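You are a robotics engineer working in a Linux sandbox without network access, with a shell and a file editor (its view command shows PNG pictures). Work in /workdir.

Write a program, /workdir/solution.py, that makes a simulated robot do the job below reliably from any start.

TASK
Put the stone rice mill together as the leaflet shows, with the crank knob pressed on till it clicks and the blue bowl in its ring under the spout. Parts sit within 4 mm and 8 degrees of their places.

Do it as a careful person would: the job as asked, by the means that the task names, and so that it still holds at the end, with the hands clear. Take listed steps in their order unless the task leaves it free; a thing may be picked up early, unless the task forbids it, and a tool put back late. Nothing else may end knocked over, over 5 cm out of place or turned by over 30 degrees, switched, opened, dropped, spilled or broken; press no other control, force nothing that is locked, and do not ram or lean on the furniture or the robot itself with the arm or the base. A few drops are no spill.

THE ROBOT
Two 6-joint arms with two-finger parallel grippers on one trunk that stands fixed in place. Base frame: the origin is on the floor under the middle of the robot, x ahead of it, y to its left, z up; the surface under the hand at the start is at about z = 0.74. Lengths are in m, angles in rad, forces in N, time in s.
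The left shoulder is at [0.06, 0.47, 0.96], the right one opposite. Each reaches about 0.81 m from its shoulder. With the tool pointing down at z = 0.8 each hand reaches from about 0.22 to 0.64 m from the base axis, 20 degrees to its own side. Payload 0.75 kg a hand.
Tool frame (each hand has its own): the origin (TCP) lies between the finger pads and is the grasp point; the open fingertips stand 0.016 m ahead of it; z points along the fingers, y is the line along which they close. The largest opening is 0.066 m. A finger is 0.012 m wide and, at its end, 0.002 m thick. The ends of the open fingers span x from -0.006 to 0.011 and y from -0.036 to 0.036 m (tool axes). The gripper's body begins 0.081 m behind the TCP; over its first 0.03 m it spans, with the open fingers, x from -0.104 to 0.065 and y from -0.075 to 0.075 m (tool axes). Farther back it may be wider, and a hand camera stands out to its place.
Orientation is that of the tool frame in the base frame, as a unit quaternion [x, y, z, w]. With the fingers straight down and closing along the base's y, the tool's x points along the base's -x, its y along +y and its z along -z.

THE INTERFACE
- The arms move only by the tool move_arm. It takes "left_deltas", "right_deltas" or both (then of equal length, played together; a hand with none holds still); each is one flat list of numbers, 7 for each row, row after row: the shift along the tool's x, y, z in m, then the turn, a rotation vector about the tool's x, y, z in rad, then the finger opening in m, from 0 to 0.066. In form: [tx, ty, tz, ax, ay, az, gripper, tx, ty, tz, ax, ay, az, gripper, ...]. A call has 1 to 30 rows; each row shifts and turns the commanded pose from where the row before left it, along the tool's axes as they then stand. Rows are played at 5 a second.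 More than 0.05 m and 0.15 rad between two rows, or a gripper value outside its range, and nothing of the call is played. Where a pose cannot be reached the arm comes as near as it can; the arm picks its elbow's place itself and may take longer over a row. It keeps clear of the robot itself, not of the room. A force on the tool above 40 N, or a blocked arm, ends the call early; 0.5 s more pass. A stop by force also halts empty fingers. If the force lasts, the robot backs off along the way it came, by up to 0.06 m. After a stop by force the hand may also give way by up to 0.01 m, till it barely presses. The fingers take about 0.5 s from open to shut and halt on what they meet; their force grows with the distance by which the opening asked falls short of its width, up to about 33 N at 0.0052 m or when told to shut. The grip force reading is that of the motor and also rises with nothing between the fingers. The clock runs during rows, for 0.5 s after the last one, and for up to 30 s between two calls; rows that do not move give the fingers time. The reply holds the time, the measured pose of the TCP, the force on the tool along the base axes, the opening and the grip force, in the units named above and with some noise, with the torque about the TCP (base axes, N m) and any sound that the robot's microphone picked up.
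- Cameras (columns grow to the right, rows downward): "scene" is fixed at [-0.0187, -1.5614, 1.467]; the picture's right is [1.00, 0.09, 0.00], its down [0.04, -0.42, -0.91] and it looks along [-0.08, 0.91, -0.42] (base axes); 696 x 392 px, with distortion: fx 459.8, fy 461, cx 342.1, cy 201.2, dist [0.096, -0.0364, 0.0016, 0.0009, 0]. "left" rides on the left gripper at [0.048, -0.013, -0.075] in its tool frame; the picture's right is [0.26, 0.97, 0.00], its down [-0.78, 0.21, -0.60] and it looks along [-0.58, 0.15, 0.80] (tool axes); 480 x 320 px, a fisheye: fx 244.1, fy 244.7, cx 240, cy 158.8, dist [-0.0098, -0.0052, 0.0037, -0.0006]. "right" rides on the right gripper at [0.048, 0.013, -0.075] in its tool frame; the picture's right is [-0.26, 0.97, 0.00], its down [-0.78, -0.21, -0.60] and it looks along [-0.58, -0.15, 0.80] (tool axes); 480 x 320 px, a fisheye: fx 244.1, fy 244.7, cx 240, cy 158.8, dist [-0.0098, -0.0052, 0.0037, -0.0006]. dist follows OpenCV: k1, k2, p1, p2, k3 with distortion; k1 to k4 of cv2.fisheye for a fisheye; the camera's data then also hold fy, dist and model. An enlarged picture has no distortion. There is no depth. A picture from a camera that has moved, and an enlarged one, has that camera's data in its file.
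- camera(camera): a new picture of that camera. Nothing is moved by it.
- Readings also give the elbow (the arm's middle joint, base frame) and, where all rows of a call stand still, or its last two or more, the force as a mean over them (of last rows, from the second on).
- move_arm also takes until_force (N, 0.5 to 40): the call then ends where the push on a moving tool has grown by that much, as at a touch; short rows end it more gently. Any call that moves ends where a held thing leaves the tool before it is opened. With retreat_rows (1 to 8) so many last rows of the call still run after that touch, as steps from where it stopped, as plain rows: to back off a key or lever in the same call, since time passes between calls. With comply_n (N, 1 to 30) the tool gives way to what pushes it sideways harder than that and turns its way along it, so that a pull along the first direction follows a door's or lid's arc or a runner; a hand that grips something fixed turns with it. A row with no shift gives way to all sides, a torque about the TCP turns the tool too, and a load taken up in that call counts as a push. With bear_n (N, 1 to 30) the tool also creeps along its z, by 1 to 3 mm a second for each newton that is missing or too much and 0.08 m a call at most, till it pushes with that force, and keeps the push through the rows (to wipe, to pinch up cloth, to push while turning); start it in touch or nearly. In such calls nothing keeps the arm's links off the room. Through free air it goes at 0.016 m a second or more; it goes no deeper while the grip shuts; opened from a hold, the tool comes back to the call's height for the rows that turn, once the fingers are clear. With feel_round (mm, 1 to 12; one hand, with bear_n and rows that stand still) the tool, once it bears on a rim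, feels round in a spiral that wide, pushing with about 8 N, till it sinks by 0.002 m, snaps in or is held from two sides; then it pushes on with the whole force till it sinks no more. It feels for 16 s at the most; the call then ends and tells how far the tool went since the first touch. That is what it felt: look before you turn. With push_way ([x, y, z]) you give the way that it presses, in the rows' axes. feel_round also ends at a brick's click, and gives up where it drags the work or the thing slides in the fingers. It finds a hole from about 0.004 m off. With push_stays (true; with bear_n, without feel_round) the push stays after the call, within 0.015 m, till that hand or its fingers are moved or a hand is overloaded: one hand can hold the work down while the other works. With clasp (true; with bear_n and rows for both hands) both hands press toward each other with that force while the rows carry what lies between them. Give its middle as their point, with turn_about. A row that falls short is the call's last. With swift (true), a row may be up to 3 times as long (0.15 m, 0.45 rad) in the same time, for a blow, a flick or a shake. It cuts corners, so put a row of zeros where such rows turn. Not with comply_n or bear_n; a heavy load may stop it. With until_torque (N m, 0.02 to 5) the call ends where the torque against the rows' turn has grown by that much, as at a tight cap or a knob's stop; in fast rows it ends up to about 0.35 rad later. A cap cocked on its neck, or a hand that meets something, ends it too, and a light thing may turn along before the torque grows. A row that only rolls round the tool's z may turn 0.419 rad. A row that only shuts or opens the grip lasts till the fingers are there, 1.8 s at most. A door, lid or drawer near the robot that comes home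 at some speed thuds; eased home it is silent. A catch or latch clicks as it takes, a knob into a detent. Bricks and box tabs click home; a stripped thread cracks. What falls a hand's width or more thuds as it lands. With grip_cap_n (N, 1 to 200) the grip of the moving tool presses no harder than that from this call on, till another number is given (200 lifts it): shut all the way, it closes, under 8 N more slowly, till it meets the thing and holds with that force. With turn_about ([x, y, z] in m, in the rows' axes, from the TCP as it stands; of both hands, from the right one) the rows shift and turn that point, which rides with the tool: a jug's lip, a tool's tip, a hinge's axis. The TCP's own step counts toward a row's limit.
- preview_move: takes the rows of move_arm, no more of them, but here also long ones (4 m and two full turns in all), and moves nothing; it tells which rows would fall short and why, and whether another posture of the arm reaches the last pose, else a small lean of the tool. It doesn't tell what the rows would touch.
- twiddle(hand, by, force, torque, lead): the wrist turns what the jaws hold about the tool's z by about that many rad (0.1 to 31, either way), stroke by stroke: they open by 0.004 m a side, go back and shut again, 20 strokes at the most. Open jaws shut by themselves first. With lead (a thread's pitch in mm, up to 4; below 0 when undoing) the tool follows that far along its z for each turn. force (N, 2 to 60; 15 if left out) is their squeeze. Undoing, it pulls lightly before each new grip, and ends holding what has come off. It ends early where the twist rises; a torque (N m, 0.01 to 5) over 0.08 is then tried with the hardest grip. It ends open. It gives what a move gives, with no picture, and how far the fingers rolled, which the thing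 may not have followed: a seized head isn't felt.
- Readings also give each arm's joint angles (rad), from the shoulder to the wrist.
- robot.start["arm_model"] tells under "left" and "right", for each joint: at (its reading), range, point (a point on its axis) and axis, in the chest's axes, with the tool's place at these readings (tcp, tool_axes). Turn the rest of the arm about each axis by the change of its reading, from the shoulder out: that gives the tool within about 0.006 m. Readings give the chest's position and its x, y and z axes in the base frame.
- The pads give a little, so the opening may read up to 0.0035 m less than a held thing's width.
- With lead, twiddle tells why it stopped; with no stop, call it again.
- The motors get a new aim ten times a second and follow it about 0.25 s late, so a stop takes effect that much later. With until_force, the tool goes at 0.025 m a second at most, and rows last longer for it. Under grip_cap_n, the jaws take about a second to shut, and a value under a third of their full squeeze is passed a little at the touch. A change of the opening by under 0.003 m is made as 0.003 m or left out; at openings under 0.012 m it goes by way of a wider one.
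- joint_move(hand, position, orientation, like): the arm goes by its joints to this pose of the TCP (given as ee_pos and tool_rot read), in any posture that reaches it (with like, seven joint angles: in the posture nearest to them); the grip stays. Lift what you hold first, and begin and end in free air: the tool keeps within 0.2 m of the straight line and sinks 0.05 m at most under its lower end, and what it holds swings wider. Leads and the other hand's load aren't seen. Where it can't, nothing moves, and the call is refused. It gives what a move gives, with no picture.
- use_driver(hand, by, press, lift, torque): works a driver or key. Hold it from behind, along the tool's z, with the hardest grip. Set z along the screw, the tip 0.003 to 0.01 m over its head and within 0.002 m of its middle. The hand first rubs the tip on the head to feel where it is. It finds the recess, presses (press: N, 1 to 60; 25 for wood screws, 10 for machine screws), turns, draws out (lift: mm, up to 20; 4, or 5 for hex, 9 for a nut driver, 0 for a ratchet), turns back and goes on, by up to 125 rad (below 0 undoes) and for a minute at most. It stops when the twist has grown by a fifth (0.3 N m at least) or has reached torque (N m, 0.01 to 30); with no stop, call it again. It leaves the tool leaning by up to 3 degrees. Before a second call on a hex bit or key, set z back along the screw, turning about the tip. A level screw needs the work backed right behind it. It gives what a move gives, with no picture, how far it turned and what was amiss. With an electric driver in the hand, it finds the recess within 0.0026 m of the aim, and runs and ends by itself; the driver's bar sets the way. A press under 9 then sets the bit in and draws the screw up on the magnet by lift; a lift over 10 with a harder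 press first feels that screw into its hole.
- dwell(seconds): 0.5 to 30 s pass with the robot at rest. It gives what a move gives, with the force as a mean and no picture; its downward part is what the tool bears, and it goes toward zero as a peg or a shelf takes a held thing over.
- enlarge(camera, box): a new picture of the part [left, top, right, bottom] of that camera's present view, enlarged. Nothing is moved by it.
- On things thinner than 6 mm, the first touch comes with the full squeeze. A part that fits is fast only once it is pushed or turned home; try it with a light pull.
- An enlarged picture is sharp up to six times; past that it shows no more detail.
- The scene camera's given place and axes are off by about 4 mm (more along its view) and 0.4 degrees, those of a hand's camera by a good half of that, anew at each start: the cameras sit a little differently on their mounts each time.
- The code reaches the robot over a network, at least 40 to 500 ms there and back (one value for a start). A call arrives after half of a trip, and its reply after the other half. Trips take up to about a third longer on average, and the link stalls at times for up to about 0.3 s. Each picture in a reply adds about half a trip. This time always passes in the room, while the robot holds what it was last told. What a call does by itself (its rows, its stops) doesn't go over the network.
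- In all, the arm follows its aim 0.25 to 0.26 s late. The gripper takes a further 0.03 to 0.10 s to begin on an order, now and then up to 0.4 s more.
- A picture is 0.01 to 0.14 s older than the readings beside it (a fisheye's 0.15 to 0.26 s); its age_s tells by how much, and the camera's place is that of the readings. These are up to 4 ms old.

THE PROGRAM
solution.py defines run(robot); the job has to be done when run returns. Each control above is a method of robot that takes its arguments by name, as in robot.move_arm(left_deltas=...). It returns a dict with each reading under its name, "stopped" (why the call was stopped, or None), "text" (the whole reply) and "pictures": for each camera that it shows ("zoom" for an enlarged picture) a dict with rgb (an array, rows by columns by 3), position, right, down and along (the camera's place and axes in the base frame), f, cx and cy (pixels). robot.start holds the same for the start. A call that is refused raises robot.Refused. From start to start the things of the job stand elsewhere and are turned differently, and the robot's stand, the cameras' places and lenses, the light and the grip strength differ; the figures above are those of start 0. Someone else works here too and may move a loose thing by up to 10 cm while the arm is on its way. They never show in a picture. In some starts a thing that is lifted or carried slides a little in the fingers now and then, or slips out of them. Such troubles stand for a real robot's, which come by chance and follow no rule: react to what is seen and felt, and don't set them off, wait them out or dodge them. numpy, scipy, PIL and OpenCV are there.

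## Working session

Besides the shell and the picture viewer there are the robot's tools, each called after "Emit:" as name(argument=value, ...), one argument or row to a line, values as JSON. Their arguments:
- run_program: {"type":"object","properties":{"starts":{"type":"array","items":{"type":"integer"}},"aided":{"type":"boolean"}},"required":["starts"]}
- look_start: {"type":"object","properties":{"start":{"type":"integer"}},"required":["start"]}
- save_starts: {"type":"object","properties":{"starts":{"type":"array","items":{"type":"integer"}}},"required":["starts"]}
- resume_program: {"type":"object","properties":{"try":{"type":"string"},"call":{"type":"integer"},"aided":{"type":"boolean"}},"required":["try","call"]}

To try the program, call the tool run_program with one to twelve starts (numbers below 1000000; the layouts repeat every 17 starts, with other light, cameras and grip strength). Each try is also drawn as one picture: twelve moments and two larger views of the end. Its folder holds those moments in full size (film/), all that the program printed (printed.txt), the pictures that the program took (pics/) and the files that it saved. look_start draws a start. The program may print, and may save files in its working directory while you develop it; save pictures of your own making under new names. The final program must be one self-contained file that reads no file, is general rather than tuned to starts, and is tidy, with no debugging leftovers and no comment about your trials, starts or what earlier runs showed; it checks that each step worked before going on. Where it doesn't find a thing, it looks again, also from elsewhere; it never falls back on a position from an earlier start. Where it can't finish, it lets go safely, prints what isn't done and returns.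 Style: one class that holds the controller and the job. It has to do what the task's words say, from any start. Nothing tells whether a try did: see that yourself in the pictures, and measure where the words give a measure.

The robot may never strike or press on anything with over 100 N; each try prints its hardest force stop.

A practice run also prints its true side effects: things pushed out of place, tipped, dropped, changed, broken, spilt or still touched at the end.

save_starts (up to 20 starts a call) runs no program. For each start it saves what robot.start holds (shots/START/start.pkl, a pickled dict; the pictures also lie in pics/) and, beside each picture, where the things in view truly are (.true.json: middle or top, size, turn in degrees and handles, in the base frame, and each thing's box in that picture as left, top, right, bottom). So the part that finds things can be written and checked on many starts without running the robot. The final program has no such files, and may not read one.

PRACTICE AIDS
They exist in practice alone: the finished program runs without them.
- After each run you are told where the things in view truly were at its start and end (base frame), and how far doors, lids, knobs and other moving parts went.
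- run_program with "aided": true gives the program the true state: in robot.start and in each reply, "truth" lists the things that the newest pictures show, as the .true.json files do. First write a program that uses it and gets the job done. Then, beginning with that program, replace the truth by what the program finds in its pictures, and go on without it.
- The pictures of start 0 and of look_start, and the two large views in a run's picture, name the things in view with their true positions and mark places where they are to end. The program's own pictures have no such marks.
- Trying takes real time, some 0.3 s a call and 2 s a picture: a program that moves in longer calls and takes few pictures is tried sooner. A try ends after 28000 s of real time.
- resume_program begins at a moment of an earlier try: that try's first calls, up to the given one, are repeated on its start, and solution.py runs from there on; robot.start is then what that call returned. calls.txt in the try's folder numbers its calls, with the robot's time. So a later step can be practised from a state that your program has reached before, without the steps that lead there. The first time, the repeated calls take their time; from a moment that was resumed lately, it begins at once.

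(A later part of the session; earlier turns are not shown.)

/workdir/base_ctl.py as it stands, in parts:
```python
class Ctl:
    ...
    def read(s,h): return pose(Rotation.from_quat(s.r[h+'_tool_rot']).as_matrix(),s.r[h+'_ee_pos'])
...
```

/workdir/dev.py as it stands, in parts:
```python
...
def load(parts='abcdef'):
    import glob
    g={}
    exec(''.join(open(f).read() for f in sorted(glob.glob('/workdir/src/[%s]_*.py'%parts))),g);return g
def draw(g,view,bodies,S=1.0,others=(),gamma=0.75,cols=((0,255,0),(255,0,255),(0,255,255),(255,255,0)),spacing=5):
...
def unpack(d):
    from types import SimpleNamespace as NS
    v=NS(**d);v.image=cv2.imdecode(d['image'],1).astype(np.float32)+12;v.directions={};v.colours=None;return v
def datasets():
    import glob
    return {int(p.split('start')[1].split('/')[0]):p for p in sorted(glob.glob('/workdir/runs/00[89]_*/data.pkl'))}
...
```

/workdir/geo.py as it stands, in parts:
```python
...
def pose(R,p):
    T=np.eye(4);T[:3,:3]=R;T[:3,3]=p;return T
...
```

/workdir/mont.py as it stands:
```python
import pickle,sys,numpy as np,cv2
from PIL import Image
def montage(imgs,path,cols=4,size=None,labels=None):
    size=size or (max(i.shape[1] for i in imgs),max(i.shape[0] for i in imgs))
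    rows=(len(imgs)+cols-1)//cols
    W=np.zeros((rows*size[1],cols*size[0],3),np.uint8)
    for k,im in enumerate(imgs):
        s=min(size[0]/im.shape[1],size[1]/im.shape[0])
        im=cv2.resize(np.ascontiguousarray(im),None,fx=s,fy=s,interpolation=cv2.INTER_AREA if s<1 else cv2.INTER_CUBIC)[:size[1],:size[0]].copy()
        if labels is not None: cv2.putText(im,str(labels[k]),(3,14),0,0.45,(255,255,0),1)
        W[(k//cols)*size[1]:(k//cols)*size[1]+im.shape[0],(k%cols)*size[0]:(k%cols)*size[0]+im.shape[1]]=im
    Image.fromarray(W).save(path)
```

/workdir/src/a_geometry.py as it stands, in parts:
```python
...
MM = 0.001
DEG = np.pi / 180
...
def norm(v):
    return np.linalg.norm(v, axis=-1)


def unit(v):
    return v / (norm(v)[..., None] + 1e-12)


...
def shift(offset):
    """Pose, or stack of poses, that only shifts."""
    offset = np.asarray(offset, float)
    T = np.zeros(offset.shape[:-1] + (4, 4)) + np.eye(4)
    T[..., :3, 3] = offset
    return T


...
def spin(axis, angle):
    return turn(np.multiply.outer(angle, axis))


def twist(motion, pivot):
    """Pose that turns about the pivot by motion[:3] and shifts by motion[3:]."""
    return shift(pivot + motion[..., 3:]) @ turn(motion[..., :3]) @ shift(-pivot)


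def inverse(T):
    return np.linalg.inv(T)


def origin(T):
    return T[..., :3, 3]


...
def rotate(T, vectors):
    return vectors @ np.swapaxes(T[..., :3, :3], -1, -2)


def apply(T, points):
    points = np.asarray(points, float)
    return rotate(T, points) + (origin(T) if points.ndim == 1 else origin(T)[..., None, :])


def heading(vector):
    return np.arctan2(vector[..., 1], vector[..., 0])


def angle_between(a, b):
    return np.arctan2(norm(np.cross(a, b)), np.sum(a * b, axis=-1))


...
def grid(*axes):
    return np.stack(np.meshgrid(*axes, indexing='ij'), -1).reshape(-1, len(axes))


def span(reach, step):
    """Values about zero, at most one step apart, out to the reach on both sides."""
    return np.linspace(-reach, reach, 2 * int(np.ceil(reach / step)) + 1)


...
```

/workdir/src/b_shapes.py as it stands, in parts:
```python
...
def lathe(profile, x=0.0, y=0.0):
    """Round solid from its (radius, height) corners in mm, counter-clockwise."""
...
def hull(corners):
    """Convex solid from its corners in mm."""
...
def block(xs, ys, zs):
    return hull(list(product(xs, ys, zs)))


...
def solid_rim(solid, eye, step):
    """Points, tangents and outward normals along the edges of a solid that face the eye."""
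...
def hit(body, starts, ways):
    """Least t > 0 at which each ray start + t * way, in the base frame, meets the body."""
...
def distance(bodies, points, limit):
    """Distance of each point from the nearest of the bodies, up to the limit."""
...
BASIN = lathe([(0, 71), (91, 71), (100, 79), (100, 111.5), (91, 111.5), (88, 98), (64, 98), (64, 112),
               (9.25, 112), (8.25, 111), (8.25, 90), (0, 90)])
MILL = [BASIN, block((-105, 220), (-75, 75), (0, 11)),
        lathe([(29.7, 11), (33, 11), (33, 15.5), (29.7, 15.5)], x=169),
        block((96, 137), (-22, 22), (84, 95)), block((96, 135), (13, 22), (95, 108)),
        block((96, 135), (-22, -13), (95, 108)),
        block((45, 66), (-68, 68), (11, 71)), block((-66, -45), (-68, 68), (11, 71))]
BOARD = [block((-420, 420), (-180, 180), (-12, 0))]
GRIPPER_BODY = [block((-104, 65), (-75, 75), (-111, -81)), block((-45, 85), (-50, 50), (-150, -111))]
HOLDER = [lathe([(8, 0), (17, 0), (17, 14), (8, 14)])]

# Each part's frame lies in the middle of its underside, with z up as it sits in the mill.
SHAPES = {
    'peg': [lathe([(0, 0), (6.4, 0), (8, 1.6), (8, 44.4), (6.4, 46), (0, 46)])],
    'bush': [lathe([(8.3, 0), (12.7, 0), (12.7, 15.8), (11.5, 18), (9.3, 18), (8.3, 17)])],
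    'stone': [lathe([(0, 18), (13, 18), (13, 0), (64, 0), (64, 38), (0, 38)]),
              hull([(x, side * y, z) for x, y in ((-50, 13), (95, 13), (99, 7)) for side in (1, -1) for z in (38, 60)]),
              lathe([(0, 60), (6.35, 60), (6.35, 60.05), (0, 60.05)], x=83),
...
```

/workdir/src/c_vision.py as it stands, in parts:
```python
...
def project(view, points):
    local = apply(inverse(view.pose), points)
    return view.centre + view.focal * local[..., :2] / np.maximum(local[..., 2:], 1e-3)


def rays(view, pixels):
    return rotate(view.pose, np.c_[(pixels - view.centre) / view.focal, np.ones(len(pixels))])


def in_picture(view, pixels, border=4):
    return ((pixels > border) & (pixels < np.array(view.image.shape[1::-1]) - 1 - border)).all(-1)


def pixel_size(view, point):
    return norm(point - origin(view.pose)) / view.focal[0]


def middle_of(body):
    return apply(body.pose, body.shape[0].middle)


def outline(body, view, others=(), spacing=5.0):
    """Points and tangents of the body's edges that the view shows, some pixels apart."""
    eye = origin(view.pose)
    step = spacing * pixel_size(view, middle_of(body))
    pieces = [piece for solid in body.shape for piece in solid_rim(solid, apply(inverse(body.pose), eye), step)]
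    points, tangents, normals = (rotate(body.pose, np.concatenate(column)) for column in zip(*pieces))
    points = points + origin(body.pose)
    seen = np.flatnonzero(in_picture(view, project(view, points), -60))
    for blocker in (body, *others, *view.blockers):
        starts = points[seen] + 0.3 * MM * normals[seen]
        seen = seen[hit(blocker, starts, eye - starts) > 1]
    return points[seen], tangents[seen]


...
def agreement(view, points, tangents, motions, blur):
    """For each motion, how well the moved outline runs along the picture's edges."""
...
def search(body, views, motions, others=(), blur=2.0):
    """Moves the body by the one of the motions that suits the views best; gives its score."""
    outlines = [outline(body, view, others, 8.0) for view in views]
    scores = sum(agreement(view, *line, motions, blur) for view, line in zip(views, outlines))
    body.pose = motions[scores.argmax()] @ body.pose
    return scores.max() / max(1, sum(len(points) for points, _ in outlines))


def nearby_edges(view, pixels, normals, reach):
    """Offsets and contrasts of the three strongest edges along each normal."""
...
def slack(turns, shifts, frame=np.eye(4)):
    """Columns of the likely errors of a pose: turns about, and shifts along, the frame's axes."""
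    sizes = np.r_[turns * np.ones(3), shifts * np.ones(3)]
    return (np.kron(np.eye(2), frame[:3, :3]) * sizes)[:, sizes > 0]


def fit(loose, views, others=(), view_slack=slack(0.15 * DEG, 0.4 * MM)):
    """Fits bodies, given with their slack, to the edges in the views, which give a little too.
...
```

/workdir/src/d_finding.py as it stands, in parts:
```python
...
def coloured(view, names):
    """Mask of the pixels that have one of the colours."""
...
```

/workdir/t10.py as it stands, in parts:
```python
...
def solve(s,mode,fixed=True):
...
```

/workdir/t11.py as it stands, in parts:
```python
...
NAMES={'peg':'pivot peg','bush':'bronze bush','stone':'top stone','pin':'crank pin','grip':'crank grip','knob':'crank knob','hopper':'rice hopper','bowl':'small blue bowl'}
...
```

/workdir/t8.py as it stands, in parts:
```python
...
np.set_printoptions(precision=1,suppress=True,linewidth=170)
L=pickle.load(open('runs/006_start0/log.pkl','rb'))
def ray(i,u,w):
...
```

View /tmp/a.png

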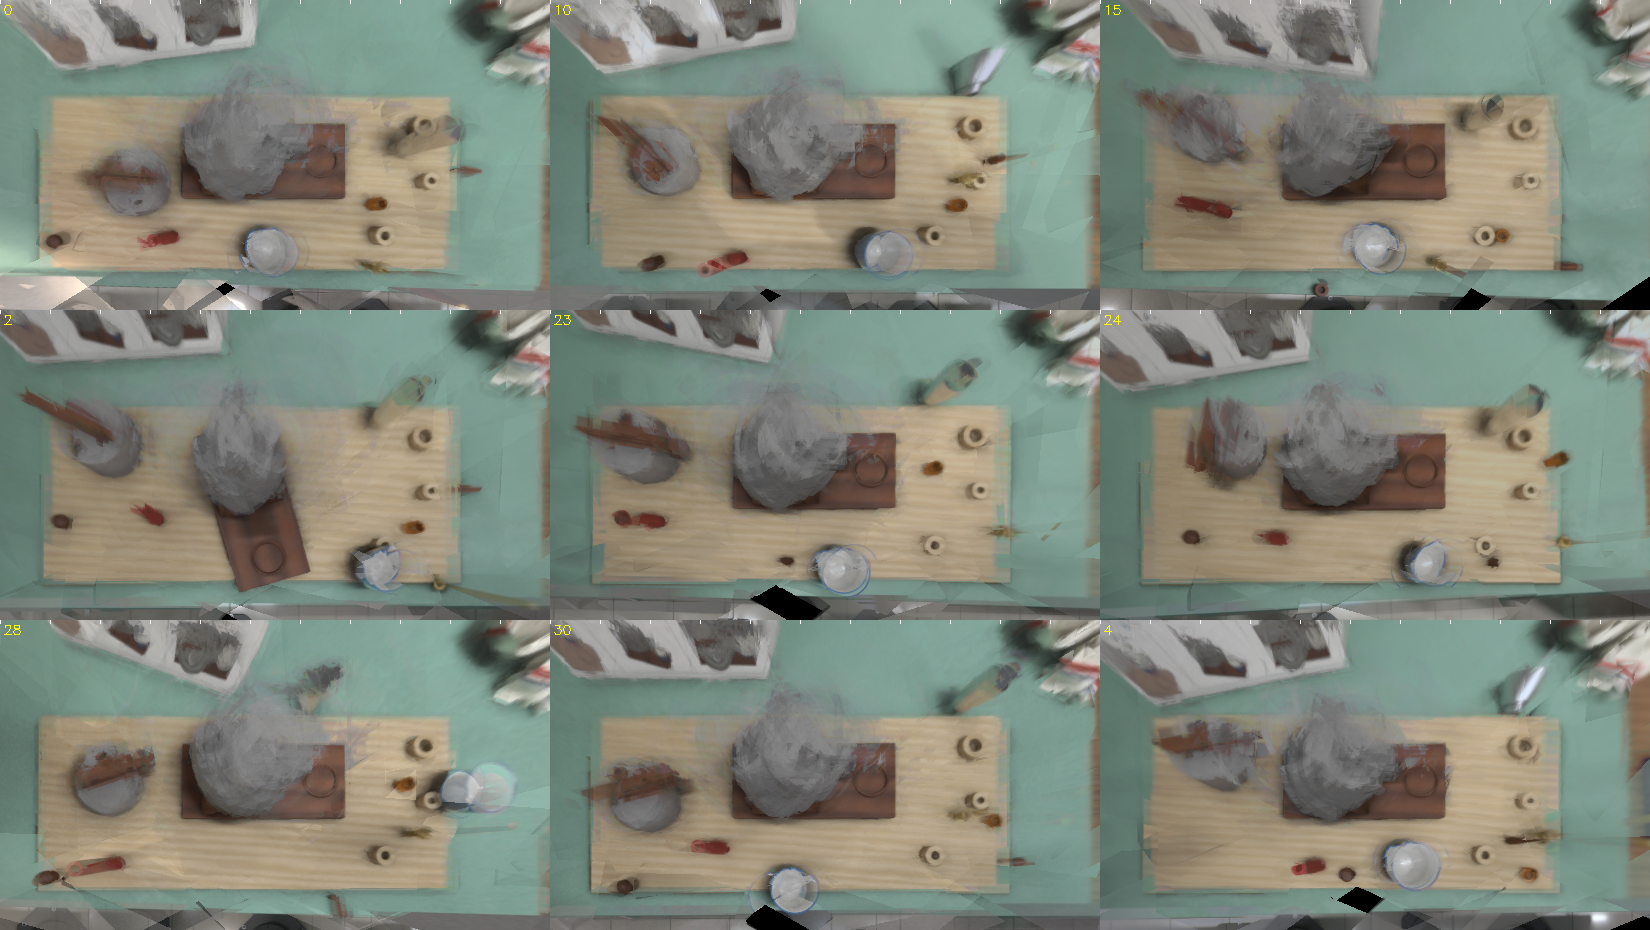

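```bash
cd /workdir && export OMP_NUM_THREADS=1; cat >> dev.py <<'E'
def shape_fit(G,make,par,items,fixed=(),rounds=((5,1.5),(4,1),(3,.7),(3,.6)),sig=(0.15,0.5),psig=2.0,keep=None):
    """items: (view, pose, others); make(par)->shape. every item's pose gives by sig (deg, mm)."""
    from types import SimpleNamespace as NS
    par=dict(par);keys=[k for k in par if k not in fixed];n=len(keys);P0=[T for _,T,_ in items];xp=np.zeros((len(items),6));g=NS(**G)
    pr=np.diag(1/np.r_[[sig[0]*g.DEG]*3,[sig[1]*g.MM]*3]**2)
    def raw(p,v,T,step):
        pcs=[pc for s in make(p) for pc in g.solid_rim(s,g.apply(g.inverse(T),g.origin(v.pose)),step)];P,Tn,N=(g.rotate(T,np.concatenate(c)) for c in zip(*pcs));return P+g.origin(T),Tn,N
    for L,s in rounds:
        data=[]
        for (v,T0,oth),x in zip(items,xp):
            c=g.apply(T0,make(par)[0].middle);T=g.twist(x,c)@T0;step=5.013*g.pixel_size(v,c);P,Tn,N=raw(par,v,T,step);ok=g.in_picture(v,g.project(v,P));eye=g.origin(v.pose)
            for b in(NS(shape=make(par),pose=T),*oth,*v.blockers): Q=P+3e-4*N;ok&=g.hit(b,Q,eye-Q)>1
            if keep: ok&=keep(g.apply(g.inverse(T),P))
            if ok.sum()<3: data.append(None);continue
            uv=g.project(v,P[ok]);nr=g.unit(g.project(v,P[ok]+1e-4*Tn[ok])-uv)[:,::-1]*[1,-1];Js=np.zeros((ok.sum(),n))
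            for j,k in enumerate(keys):
                for d in(1e-4,-1e-4):
                    P2=raw({**par,k:par[k]+d},v,T,step)[0]
                    if len(P2)==len(P): Js[:,j]=((g.project(v,P2[ok])-uv)*nr).sum(1)/d;break
            Js[abs(Js)>50]=0
            Jp=np.stack([((g.project(v,g.apply(g.twist(np.eye(6)[k]*1e-5,c),P[ok]))-uv)*nr).sum(1)/1e-5 for k in range(6)],1)
            data.append((Js,Jp,*g.nearby_edges(v,uv,nr,L)))
        xs=np.zeros(n);dp=0*xp
        for it in range(10):
            S=np.eye(n)/psig**2;gg=np.zeros(n);K=[];ws=[]
            for d,x,x0 in zip(data,dp,xp):
                if d is None: K.append(None);continue
                Js,Jp,off,st=d;l=np.minimum(st/.08,1)**2*np.exp(-.5*((off-(Js@xs+Jp@x)[:,None])/s)**2);t=l.sum(1)+1e-9;y=(l*off).sum(1)/t;w=t/(t+.08);ws.append(w.mean());w=w/(2*s)**2
                Hi=np.linalg.inv(Jp.T@(Jp*w[:,None])+pr);C=Js.T@(Jp*w[:,None]);gp=Jp.T@(w*y)-pr@x0;S+=Js.T@(Js*w[:,None])-C@Hi@C.T;gg+=Js.T@(w*y)-C@Hi@gp;K.append((Hi,C,gp))
            xs=np.linalg.solve(S,gg);dp=np.array([np.zeros(6) if k is None else k[0]@(k[2]-k[1].T@xs) for k in K])
        for j,k in enumerate(keys): par[k]+=xs[j]
        xp=xp+dp
    print('fit',round(np.mean(ws),2),' '.join('%s=%.2f(%.2f)'%(k,par[k],s) for k,s in zip(keys,np.sqrt(np.diag(np.linalg.inv(S))))))
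    return par,[g.twist(x,g.apply(T0,make(par)[0].middle))@T0 for x,T0 in zip(xp,P0)]
E
cat > /tmp/t.py <<'E'
from dev import *
G=load('abcde');globals().update(G);BD=pickle.load(open('boards.pkl','rb'));lab=pickle.load(open('labels.pkl','rb'));ims=[]
DS={s:pickle.load(open(p,'rb')) for s,p in datasets().items() if s in(0,5,9,10,30,4)}
for x,y,R,r in((346,108,22,13),(358,-1,16,6.5),(268,-110,20,9)):
    it=[]
    for s,D in DS.items():
        for d in D['views']:
            v=Record(**d);v.image=np.zeros((480,480,0));c=apply(BD[s],[x*MM,y*MM,0])
            if in_picture(v,project(v,c),40) and v.focal[0]>330 and d['hand']=='right': it.append((unpack(d),BD[s],[Record(shape=SHAPES[n],pose=T) for n,T in lab[s].items()]+[Record(shape=MILL,pose=D['mill'])]))
    mk=lambda p:[lathe([(p['r'],0),(p['R'],0),(p['R'],p['h']),(p['r'],p['h'])],p['x'],p['y'])]
    par,Ts=shape_fit(G,mk,dict(x=x,y=y,R=R,r=r,h=13),it[:20],rounds=((7,3),(7,2),(5,1.5),(4,1),(3,.7)))
    ims.append(draw(G,it[3][0],[Record(shape=mk(par),pose=Ts[3])],spacing=3))
it=[]
for s,D in DS.items():
    for d in D['views']:
        v=Record(**d);v.image=np.zeros((480,480,0))
        if in_picture(v,project(v,apply(D['mill'],[.17,0,0])),30) and d['hand']=='right' and d['tag']=='calib': it.append((unpack(d),D['mill'],[]))
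def mk(p): return [BASIN,block((p['x0'],p['x1']),(-p['w'],p['w']),(p['z0'],p['zp'])),lathe([(p['r'],p['zp']),(p['R'],p['zp']),(p['R'],p['h']),(p['r'],p['h'])],p['x']),*MILL[3:]]
par,Ts=shape_fit(G,mk,dict(x=170,R=34,r=30,h=16,x0=-105,x1=220,w=75,zp=12,z0=0),it[:30])
for k in(0,7,12): ims.append(draw(G,it[k][0],[Record(shape=mk(par),pose=Ts[k])],spacing=4))
montage(ims,'/tmp/a.png',3)
E
python3 -W ignore - < /tmp/t.py
```

```text
fit 0.71 x=348.96(0.15) y=110.83(0.18) R=23.79(0.03) r=13.42(0.03) h=11.57(0.07)
fit 0.85 x=359.01(0.15) y=-0.25(0.16) R=17.00(0.02) r=6.57(0.03) h=13.71(0.08)
fit 0.87 x=270.25(0.22) y=-109.36(0.23) R=18.99(0.04) r=9.25(0.04) h=12.65(0.14)
fit 0.84 x=170.52(0.05) R=33.96(0.04) r=30.96(0.04) h=15.54(0.08) x0=-104.75(0.22) x1=220.42(0.09) w=74.73(0.03) zp=10.89(0.08) z0=0.09(0.12)
```

View /tmp/a.png

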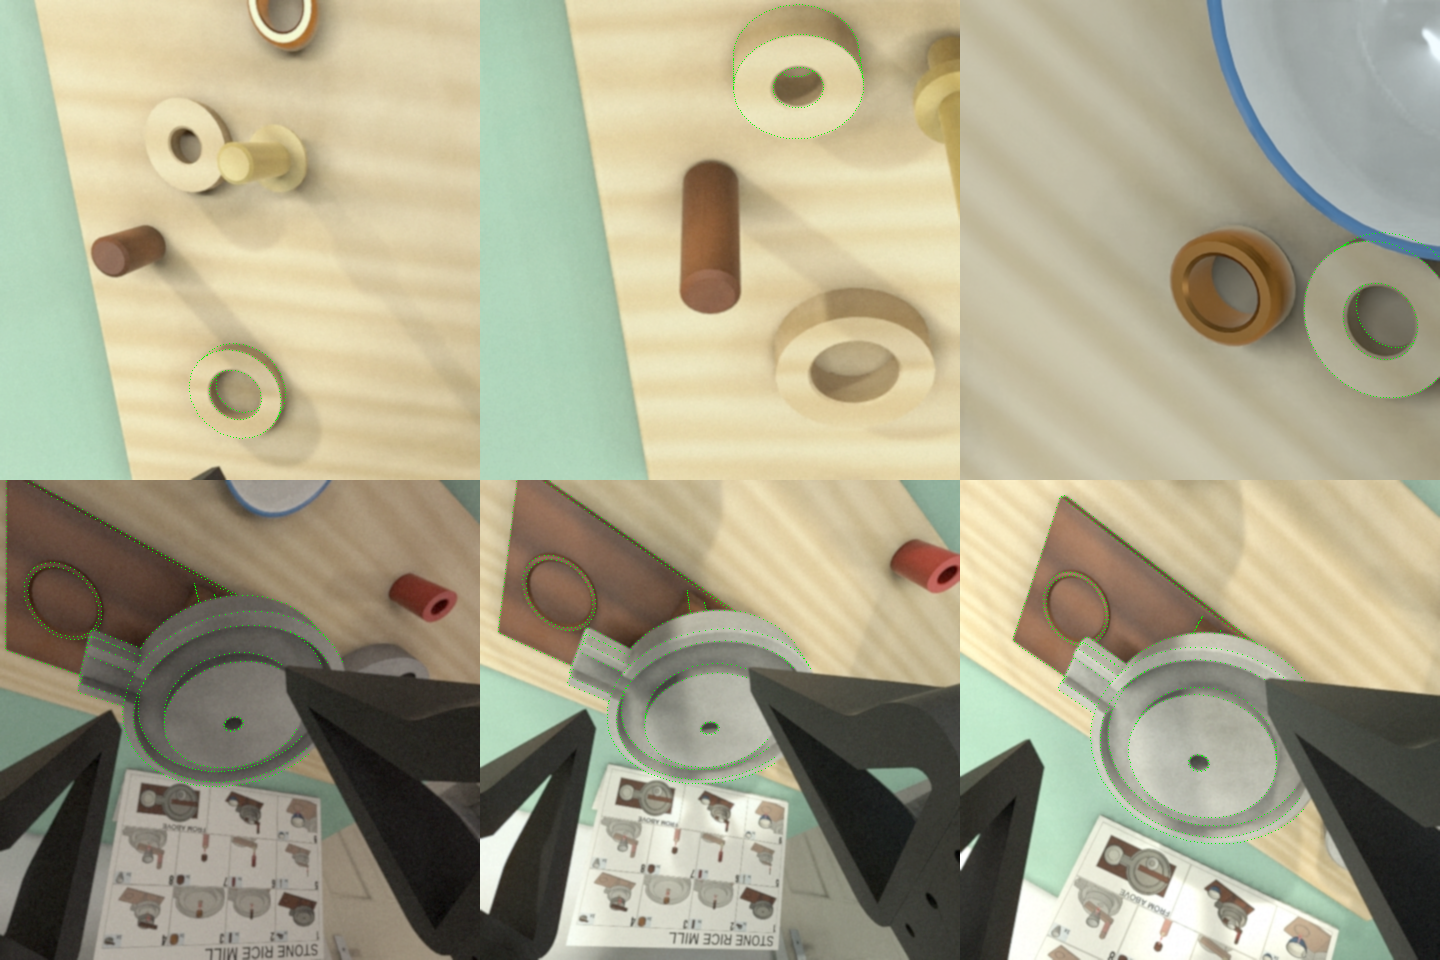

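```bash
cd /workdir && python3 - <<'E'
p='/workdir/src/b_shapes.py';s=open(p).read()
s=s.replace("lathe([(29.7, 11), (33, 11), (33, 15.5), (29.7, 15.5)], x=169)","lathe([(31, 11), (34, 11), (34, 15.5), (31, 15.5)], x=170)")
s=s.replace("HOLDER = [lathe([(8, 0), (17, 0), (17, 14), (8, 14)])]\n","")
s=s.replace("BOARD = [block((-420, 420), (-180, 180), (-12, 0))]\n","""# The board's frame lies in the middle of its top, with x toward the end that has the three holders.
BOARD = [block((-420, 420), (-180, 180), (-12, 0))] + [
    lathe([(bore, 0), (radius, 0), (radius, height), (bore, height)], x, y)
    for x, y, bore, radius, height in ((350, 110, 13.5, 24, 12), (360, 0, 6.5, 17, 14), (270, -110, 9.2, 19, 12))]
LEAFLET = [hull([(x, y, z) for x in (-520, 70) for y, z in ((215, -12), (450, -12), (330, 280), (450, 280))])]
""")
s+='''

def resting_pose(shape, tilt):
    """Pose of a shape that rests on z = 0 with its axis tilted, its middle over the origin."""
    r, z = shape[0].corners.T
    middle = apply(spin(Y, tilt), shape[0].middle)
    return shift([-middle[0], 0, -(z * np.cos(tilt) - r * np.sin(tilt)).min()]) @ spin(Y, tilt)


def new_part(name, colours, tilts, grasps, either_way_up=False):
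    """A part, with the colours that mark it, the tilts at which it can rest and the ways to hold it."""
    shape = SHAPES[name]
    return Record(name=name, shape=shape, colours=colours, grasps=grasps, either_way_up=either_way_up,
                  rests=[resting_pose(shape, tilt * DEG) for tilt in tilts], round=len(shape) == 1,
                  radius=max(norm(solid.middle - shape[0].middle) + solid.radius for solid in shape),
                  skin=skin(shape, shape[0].radius / 5), pose=None, in_hand=None, seated=False)
'''
open(p,'w').write(s)
E
cat >> src/d_finding.py <<'E'


def silhouette(view, bodies):
    """Mask of the pixels whose ray meets one of the bodies."""
    height, width = view.image.shape[:2]
    ways = rays(view, grid(np.arange(1, height, 3), np.arange(1, width, 3))[:, ::-1])
    met = np.any([np.isfinite(hit(body, origin(view.pose), ways)) for body in bodies], axis=0)
    return cv2.resize(met.reshape(len(range(1, height, 3)), -1) * 1.0, (width, height)) > 0.5


def on_level(view, pixel, height):
    way = rays(view, np.array([pixel], float))[0]
    return origin(view.pose) + way * (height - view.pose[2, 3]) / min(way[2], -0.05)


def colour_spots(view, part, known, height):
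    """Pixels at which the part's own colour stands out, the likeliest first."""
    hidden = cv2.dilate(silhouette(view, [*known, *view.blockers]) * 1.0, np.ones((7, 7))) > 0
    mask = cv2.morphologyEx((coloured(view, part.colours[:1]) & ~hidden).astype(np.float32), cv2.MORPH_OPEN,
                            np.ones((2, 2)))
    size = 0.55 * part.shape[0].radius / pixel_size(view, on_level(view, np.array(mask.shape[::-1]) / 2, height))
    response = cv2.GaussianBlur(mask, (0, 0), size) - cv2.GaussianBlur(mask, (0, 0), 2 * size)
    peaks = (response >= cv2.dilate(response, np.ones((int(3 * size) | 1,) * 2))) & (response > 0.035)
    return np.argwhere(peaks)[np.argsort(-response[peaks]), ::-1]


def rate(body, view, others):
    """How well the view bears the body out at its pose: from 0 to about 1, by its edges and colours."""
    points, tangents = outline(body, view, others)
    whole = len(outline(body, Record(**{**vars(view), 'blockers': []}))[0])
    edges = agreement(view, points, tangents, np.eye(4)[None], 1.0)[0] / max(len(points), 0.75 * whole, 1)
    eye, middle = origin(view.pose), middle_of(body)
    pixels = project(view, middle) + grid(*[span(1.25, 0.04)] * 2) * body.radius / pixel_size(view, middle)
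    pixels = pixels[in_picture(view, pixels, 0)]
    if not len(pixels):
        return 0.0
    ways = rays(view, pixels)
    own, rest = hit(body, eye, ways), np.min([hit(b, eye, ways) for b in (*others, *view.blockers)], axis=0)
    column, row = (pixels + 0.5).astype(int).T
    marked, inside = coloured(view, body.colours)[row, column], own < rest
    filled = (marked & inside).sum() / max(inside.sum(), 0.6 * np.isfinite(own).sum(), 1)
    return edges * min(1.0, filled / (0.25 if body.name == 'hopper' else 0.75))


def rest_slack(body):
    """How far a part that rests on something may be off: one on its side may also lie aslant."""
    lying = abs(body.pose[2, 2]) < 0.7
    turns = [0, 4 * DEG, 5 * DEG] if lying else [0, 0, 0 if body.round else 5 * DEG]
    return slack(turns, [5 * MM, 5 * MM, (2 if lying else 0.7) * MM], spin(Z, heading(body.pose[:3, 2])))


def settle(body, views, others, reach):
    """Refines the pose of a resting part that is known to within reach."""
    size = pixel_size(views[-1], middle_of(body))
    turns = span(8 * DEG, 2 * size / body.radius) if rest_slack(body)[2].any() else [0]
    step = max(2 * size, reach / 12)
    search(body, views, twist(grid([0], [0], turns, span(reach, step), span(reach, step), [0]), middle_of(body)),
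           others, blur=2.0 if step < 3 * size else 4.0)
    fit([(body, rest_slack(body))], views, others)
    body.score = np.mean([rate(body, view, others) for view in views])


def identify(part, view, point, others, levels):
    """The part's best resting pose near the ray through the point; levels(place) gives the surfaces there."""
    pixel, guesses = project(view, point), []
    for rest in part.rests:
        rise = apply(rest, part.shape[0].middle)[2]
        turned = abs(rest[2, 2]) < 0.7 or not part.round
        for level in levels(lambda height: on_level(view, pixel, height + rise)):
            place = on_level(view, pixel, level + rise) - rise * Z
            steps = span(0.8 * part.shape[0].radius, 4 * pixel_size(view, place))
            for yaw in np.arange(0, 180 if part.either_way_up else 360, 12) * DEG if turned else [0.0]:
                body = Record(**{**vars(part), 'pose': shift(place) @ spin(Z, yaw) @ rest})
                guesses.append((search(body, [view], shift(grid(steps, steps, [0])), others, 4.0), turned, body))
    guesses.sort(key=lambda guess: -guess[0])
    bodies = [body for kind in (False, True) for body in [g[2] for g in guesses if g[1] == kind][:4]]
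    for body in bodies:
        settle(body, [view], others, 8 * pixel_size(view, point))
    return max(bodies, key=lambda body: body.score, default=Record(score=0.0))
E
python3 - <<'E'
p='/workdir/src/c_vision.py';s=open(p).read()
s=s.replace("return scores.max() / max(1, sum(len(points) for points, _ in outlines))","return scores.max() / (20 + sum(len(points) for points, _ in outlines))")
open(p,'w').write(s)
E
export OMP_NUM_THREADS=1; cat > t13.py <<'E'
from dev import *
import time
G=load('abcde');globals().update(G);BD=pickle.load(open('boards.pkl','rb'));lab=pickle.load(open('labels.pkl','rb'))
from t11 import NAMES
P={n:new_part(n,c,t,None,e) for n,c,t,e in(('stone',['rosewood','grey'],[0],0),('bowl',['blue','grey'],[0],0),('peg',['rosewood'],[0,90],1),('bush',['bronze'],[0,90,180],0),('pin',['bamboo'],[0,95.4],0),('grip',['red'],[0,90],1),('knob',['rosewood'],[0,90,180],0),('hopper',['grey'],[0,73.5,180],0))}
ims=[];L=[]
for s,path in datasets().items():
    if s not in map(int,sys.argv[1:]): continue
    D=pickle.load(open(path,'rb'));mill=Record(shape=MILL,pose=D['mill']);board=Record(shape=BOARD,pose=BD[s]);z=D['mill'][2,3]
    B={n:Record(shape=SHAPES[n],pose=T) for n,T in lab[s].items()}
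    def levels(at):
        return [h for h in(z,z-.012) if (lambda p:(distance([board],p[None]*[1,1,0]+(z-.005)*Z,.02)[0]<.004) if h==z else (np.maximum(*(abs(apply(inverse(board.pose),p)[:2])-[.42,.18]))>-.004))(at(h))]
    txt=''
    for n,part in P.items():
        r=[]
        for d in D['views']:
            if d['tag']!='survey': continue
            v=unpack(d);known=[mill]+[B[k] for k in('stone','bowl') if k!=n]
            sp=[p for p in colour_spots(v,part,known,z) if (abs(apply(inverse(board.pose),on_level(v,p,z+.02))[:2]-[0,.02])<[.54,.28]).all()]
            ok=[norm(p-project(v,middle_of(B[n])))*pixel_size(v,middle_of(B[n]))/part.shape[0].radius for p in sp]
            r.append(''.join('T' if o<.8 else '.' for o in ok))
        txt+='\n  %-7s'%n+'|'.join(r).ljust(50)
        for d in [d for d in D['views'] if d['tag']==NAMES[n] and s<17][:2]:
            v=unpack(d);t=time.time();b=identify(part,v,middle_of(B[n])+[.004,-.003,0],[mill],levels)
            txt+=' %.2f e%.0f a%.0f (%.1fs)'%(b.score,norm(middle_of(b)-middle_of(B[n]))*1e3,angle_between(b.pose[:3,2],B[n].pose[:3,2])/DEG,time.time()-t)
            if b.score<.45 or norm(middle_of(b)-middle_of(B[n]))>.004: ims.append(draw(G,v,[b],spacing=3));L.append('%d %s %.2f'%(s,n,b.score))
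            if n in('peg','knob'): txt+=' [x %.2f]'%identify(P['peg' if n=='knob' else 'knob'],v,middle_of(B[n]),[mill],levels).score
    print(s,txt,flush=True)
if ims: montage(ims[:18],'/tmp/a%s.png'%sys.argv[1],6,(260,260),L)
E
(python3 -W ignore t13.py 4 5 10 > /tmp/o1 2>&1 &  python3 -W ignore t13.py 15 2 28 > /tmp/o2 2>&1; wait; cat /tmp/o1 /tmp/o2)
```

```text
10 
  stone  .|.|.||..|T..|.|T                                  0.78 e0 a0 (3.2s) 0.76 e1 a0 (2.9s)
  bowl   ..|||.|.|||                                        0.69 e1 a0 (0.3s)
  peg    ..|T.|T.|T|..T|..|.|..                             0.82 e1 a0 (1.1s) [x 0.51] 0.66 e1 a0 (0.9s) [x 0.25]
  bush   T|T.|..|T.|..|||                                   0.75 e1 a180 (1.7s)
  pin    T|T|T|T|T|||                                       0.53 e1 a0 (2.0s) 0.64 e1 a0 (1.6s)
  grip   ||||T|||                                           0.54 e5 a0 (1.9s)
  knob   ..|..|...|.|T...|..|.|..                           0.88 e1 a0 (1.2s) [x 0.24]
  hopper ...|T.|T.|..T|..|.||....                           0.40 e4 a99 (5.9s) 0.56 e8 a149 (8.5s)
4 
  stone  ..|||.|.|T.|T.|.                                   0.82 e0 a0 (3.4s)
  bowl   .T|.||||||                                         0.63 e1 a0 (0.5s)
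  peg    T....||T..|T|.|..|.|.                              0.71 e1 a0 (1.1s) [x 0.57]
  bush   |||T||||                                           0.69 e1 a180 (1.3s)
  pin    ||T|T||||                                          0.49 e1 a0 (4.0s)
  grip   T||.||T|||                                         0.50 e2 a0 (1.0s)
  knob   ..T...|.|...|..|....|..|.|.                       
  hopper ...|.T|T|.T.|...|...||...                          0.52 e1 a2 (8.1s)
5 
  stone  T|||.|..|T.|T.|T                                   0.71 e1 a0 (4.0s)
  bowl   T|.||||||                                          0.50 e2 a0 (0.5s)
  peg    ..|||T|..|..|.|..                                  0.88 e0 a0 (1.9s) [x 0.42]
  bush   |T|T|T||||                                         0.64 e2 a178 (1.3s) 0.49 e2 a4 (1.1s)
  pin    T|T.|.T.|T.||||                                    0.60 e2 a0 (1.7s) 0.26 e2 a0 (2.3s)
  grip   ||||T|||                                           0.33 e4 a0 (1.8s)
  knob   ..|||.|T..|..|.|..                                 0.79 e1 a0 (1.4s) [x 0.20]
  hopper ...|T|T|T..|..|||....                              0.37 e18 a71 (4.8s) 0.28 e32 a72 (4.9s)
15 
  stone  T|.||.|T.|T...|.T|                                 0.73 e0 a0 (3.3s)
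  bowl   |||||||                                            0.60 e1 a0 (0.5s)
  peg    ..|.||T..|.....|...|.|..                           0.72 e1 a1 (1.6s) [x 0.53]
  bush   ..||..|T||||                                       0.68 e2 a180 (2.2s)
  pin    T|.|.|||||                                         0.60 e0 a0 (2.7s)
  grip   T||||T|T||T                                        0.81 e1 a0 (2.1s) 0.40 e21 a90 (1.0s)
  knob   ....|...||....|T....|....|.|..                     0.74 e1 a0 (1.2s) [x 0.24]
  hopper ..|.T.||..T|.....|.|.|..                           0.43 e2 a0 (10.8s)
2 
  stone  .|.|.|||T.|..|T                                    0.76 e0 a0 (6.7s)
  bowl   .|..|.|||||                                        0.72 e1 a0 (0.3s) 0.47 e1 a0 (0.3s)
  peg    ....|T|T|T|.|....|....|...                         0.69 e2 a0 (2.0s) [x 0.22]
  bush   T|.|.T|T||||                                       0.65 e2 a180 (1.2s) 0.68 e1 a180 (1.2s)
  pin    T|||T||||                                          0.55 e1 a0 (2.5s)
  grip   T||||T|T|T|                                        0.73 e2 a0 (1.3s) 0.43 e1 a0 (0.9s)
  knob   .T...|.|.|.|.|T....|T...|.T.                       0.82 e1 a0 (1.1s) [x 0.29] 0.82 e1 a0 (0.9s) [x 0.28]
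  hopper ..|T||T|.|||                                       0.29 e2 a0 (8.0s)
28 
  stone  .|||.|T.|T.|T|T.                                  
  bowl   |..|..|T|T|||                                     
  peg    T|||T|..|||.                                      
  bush   T|T|T.|T|T|||                                     
  pin    T|T||T||||                                        
  grip   ||||T|||                                          
  knob   ..|||..|..|.||T.                                  
  hopper ...T|T||..|...|||..                               
```

```bash
cd /workdir && python3 -c "
import cv2,numpy as np
a=cv2.imread('/tmp/a4.png');b=cv2.imread('/tmp/a15.png');cv2.imwrite('/tmp/a.png',np.r_[a,b])"
```

```text
(no output)
```

View /tmp/a.png

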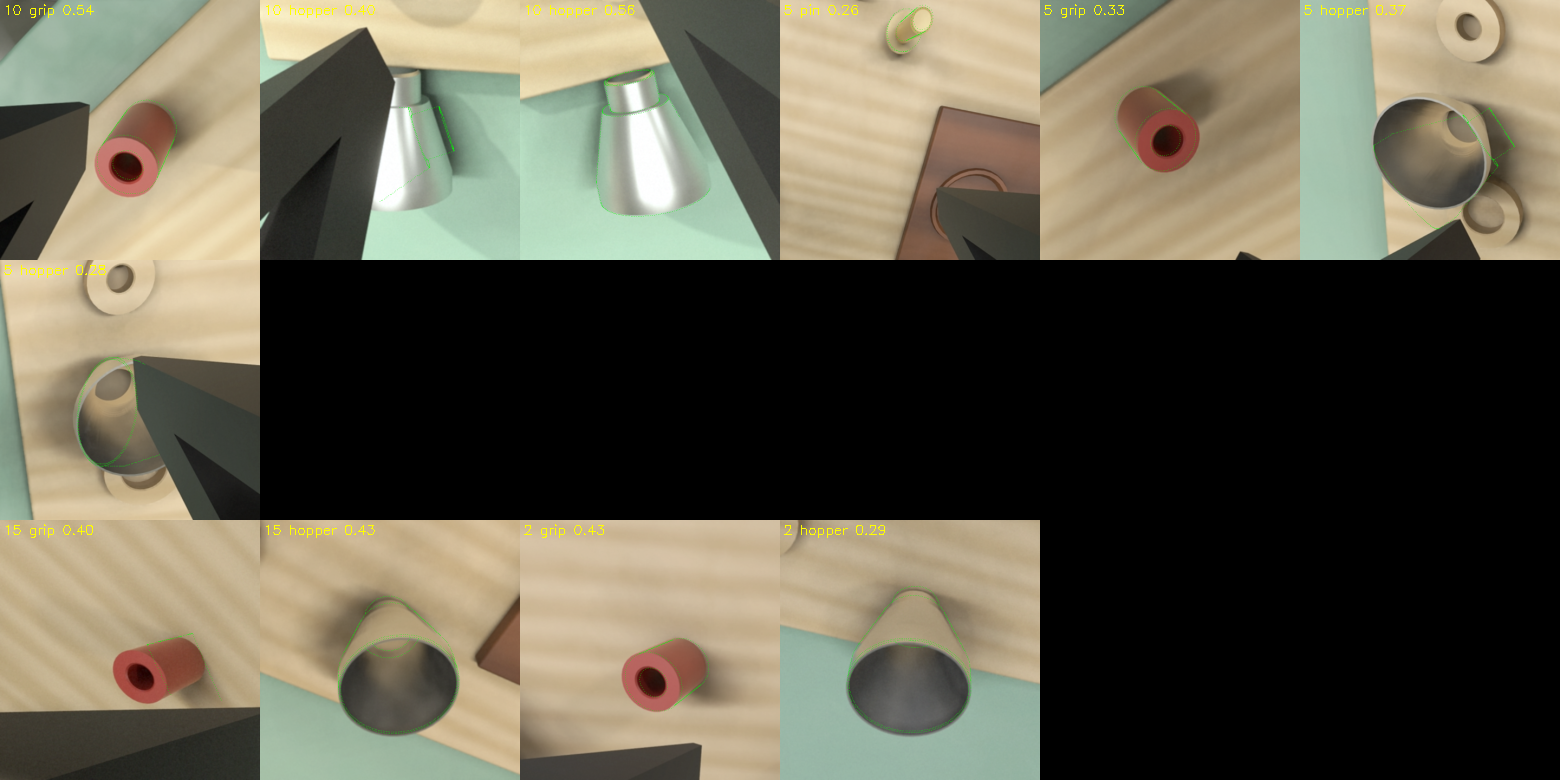

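```bash
cd /workdir && export OMP_NUM_THREADS=1 && python3 - <<'E'
p='/workdir/src/c_vision.py';s=open(p).read()
s=s.replace("""    seen = np.flatnonzero(in_picture(view, project(view, points), -60))
""","""    lengths = np.cumsum(norm(np.cross(tangents, unit(points - eye))))  # thins out foreshortened edges
    seen = np.flatnonzero((np.diff(lengths.astype(int), prepend=0) > 0) & in_picture(view, project(view, points), -60))
""")
open(p,'w').write(s)
E
cat > t14.py <<'E'
from dev import *
G=load('abcde');globals().update(G);lab=pickle.load(open('labels.pkl','rb'))
from t11 import NAMES
DS={s:pickle.load(open(p,'rb')) for s,p in datasets().items() if s<17}
L6=pickle.load(open('runs/006_start0/log.pkl','rb'))
def items(n):
    it=[]
    for s,D in DS.items():
        for d in D['views']:
            if d['tag']==NAMES[n] and not(s==10 and n=='hopper'): it.append((unpack(d),lab[s][n],[]))
    for v,T,_ in it:
        pass
    out=[]
    for v,T,_ in it:
        b=Record(shape=SHAPES[n],pose=T,round=True);search(b,[v],shift(grid(span(3*MM,.4*MM),span(3*MM,.4*MM),span(1*MM,1*MM))),blur=2.);out.append((v,b.pose,[]))
    return out
M={'grip':(lambda p:[lathe([(p['r'],0),(p['R'],0),(p['R'],p['H']),(p['r2'],p['H']),(p['r'],p['H']-1)])],dict(r=6.3,r2=7.3,R=13,H=55)),
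 'bush':(lambda p:[lathe([(p['r'],0),(p['R'],0),(p['R'],p['z1']),(p['R2'],p['H']),(p['r2'],p['H']),(p['r'],p['z2'])])],dict(r=8.3,R=12.7,z1=15.8,R2=11.5,H=18,r2=9.3,z2=17)),
 'knob':(lambda p:[lathe([(0,10),(p['r'],10),(p['r'],0),(p['R'],0),(p['R'],p['z1']),(p['R2'],p['H']),(0,p['H'])])],dict(r=6.2,R=13.5,z1=16,R2=9,H=21)),
 'hopper':(lambda p:[lathe([(p['r'],0),(p['R0'],0),(p['R0'],p['z1']),(p['R1'],p['z1']),(p['R2'],p['z2']),(p['R3'],p['H']),(p['r3'],p['H']),(p['R2']-1,p['z2']),(p['r1'],p['z1']+1),(p['r'],p['z1']+1)])],dict(r=11.5,R0=12.7,z1=15,R1=17,R2=28.7,z2=54,R3=28.9,r3=27.9,H=66,r1=16)),
 'pin':(lambda p:[lathe([(0,0),(p['r0']-1,0),(p['r0'],1.2),(p['r0'],p['z1']),(p['R'],p['z1']),(p['R'],p['z2']),(p['r1'],p['z2']),(p['r1'],p['H']-1.2),(p['r2'],p['H']),(0,p['H'])])],dict(r0=5.9,z1=21.5,R=12,z2=26.5,r1=5.9,r2=4.8,H=91)),
 'bowl':(lambda p:[lathe([(0,0),(p['R0'],0),(p['R1'],8),(p['R2'],18),(p['R3'],30),(p['R'],p['H']),(p['r'],p['H']),(38.8,30),(34.5,19),(30,12),(20,6),(0,5)])],dict(R0=24.7,R1=30,R2=36.7,R3=41,R=45,r=42.8,H=43))}
ims=[]
for n in sys.argv[1:]:
    mk,par=M[n];it=items(n);print(n,len(it),end=' ');par,Ts=shape_fit(G,mk,par,it,sig=(.5,1.0),rounds=((7,2.5),(5,1.5),(4,1),(3,.7),(3,.7)))
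    for k in np.linspace(0,len(it)-1,4).astype(int):
        b=Record(shape=mk(par),pose=Ts[k]);v=it[k][0];im=draw(G,v,[b],spacing=4,S=2);c=(project(v,middle_of(b))*2).astype(int);r=int(2.3*b.shape[0].radius/pixel_size(v,middle_of(b)));ims.append(im[max(c[1]-r,0):c[1]+r,max(c[0]-r,0):c[0]+r])
montage(ims,'/tmp/a.png',4,(380,380))
E
python3 -W ignore t14.py pin bowl knob; python3 -W ignore t14.py grip bush hopper
```

```text
pin 12 fit 0.84 r0=6.09(0.10) z1=22.14(0.32) R=11.89(0.03) z2=27.04(0.30) r1=5.83(0.02) r2=5.97(0.04) H=91.44(0.39)
bowl 8 fit 0.65 R0=25.13(2.00) R1=30.54(2.00) R2=39.66(0.08) R3=41.13(0.12) R=45.35(0.05) r=42.48(0.05) H=41.85(0.14)
knob 8 fit 0.89 r=6.26(0.07) R=13.52(0.02) z1=16.01(0.15) R2=9.02(0.02) H=21.13(0.17)
grip 9 fit 0.9 r=6.61(0.03) r2=7.34(0.03) R=13.42(0.02) H=55.18(0.21)
bush 12 fit 0.81 r=8.35(0.02) R=12.87(0.02) z1=15.81(0.07) R2=11.80(0.02) H=17.76(0.06) r2=9.31(0.02) z2=16.70(0.08)
hopper 9 fit 0.79 r=11.52(0.04) R0=12.41(0.05) z1=16.01(0.07) R1=17.14(0.04) R2=29.12(0.04) z2=56.42(0.18) R3=28.02(0.03) r3=28.02(0.03) H=66.63(0.10) r1=15.53(0.06)
```

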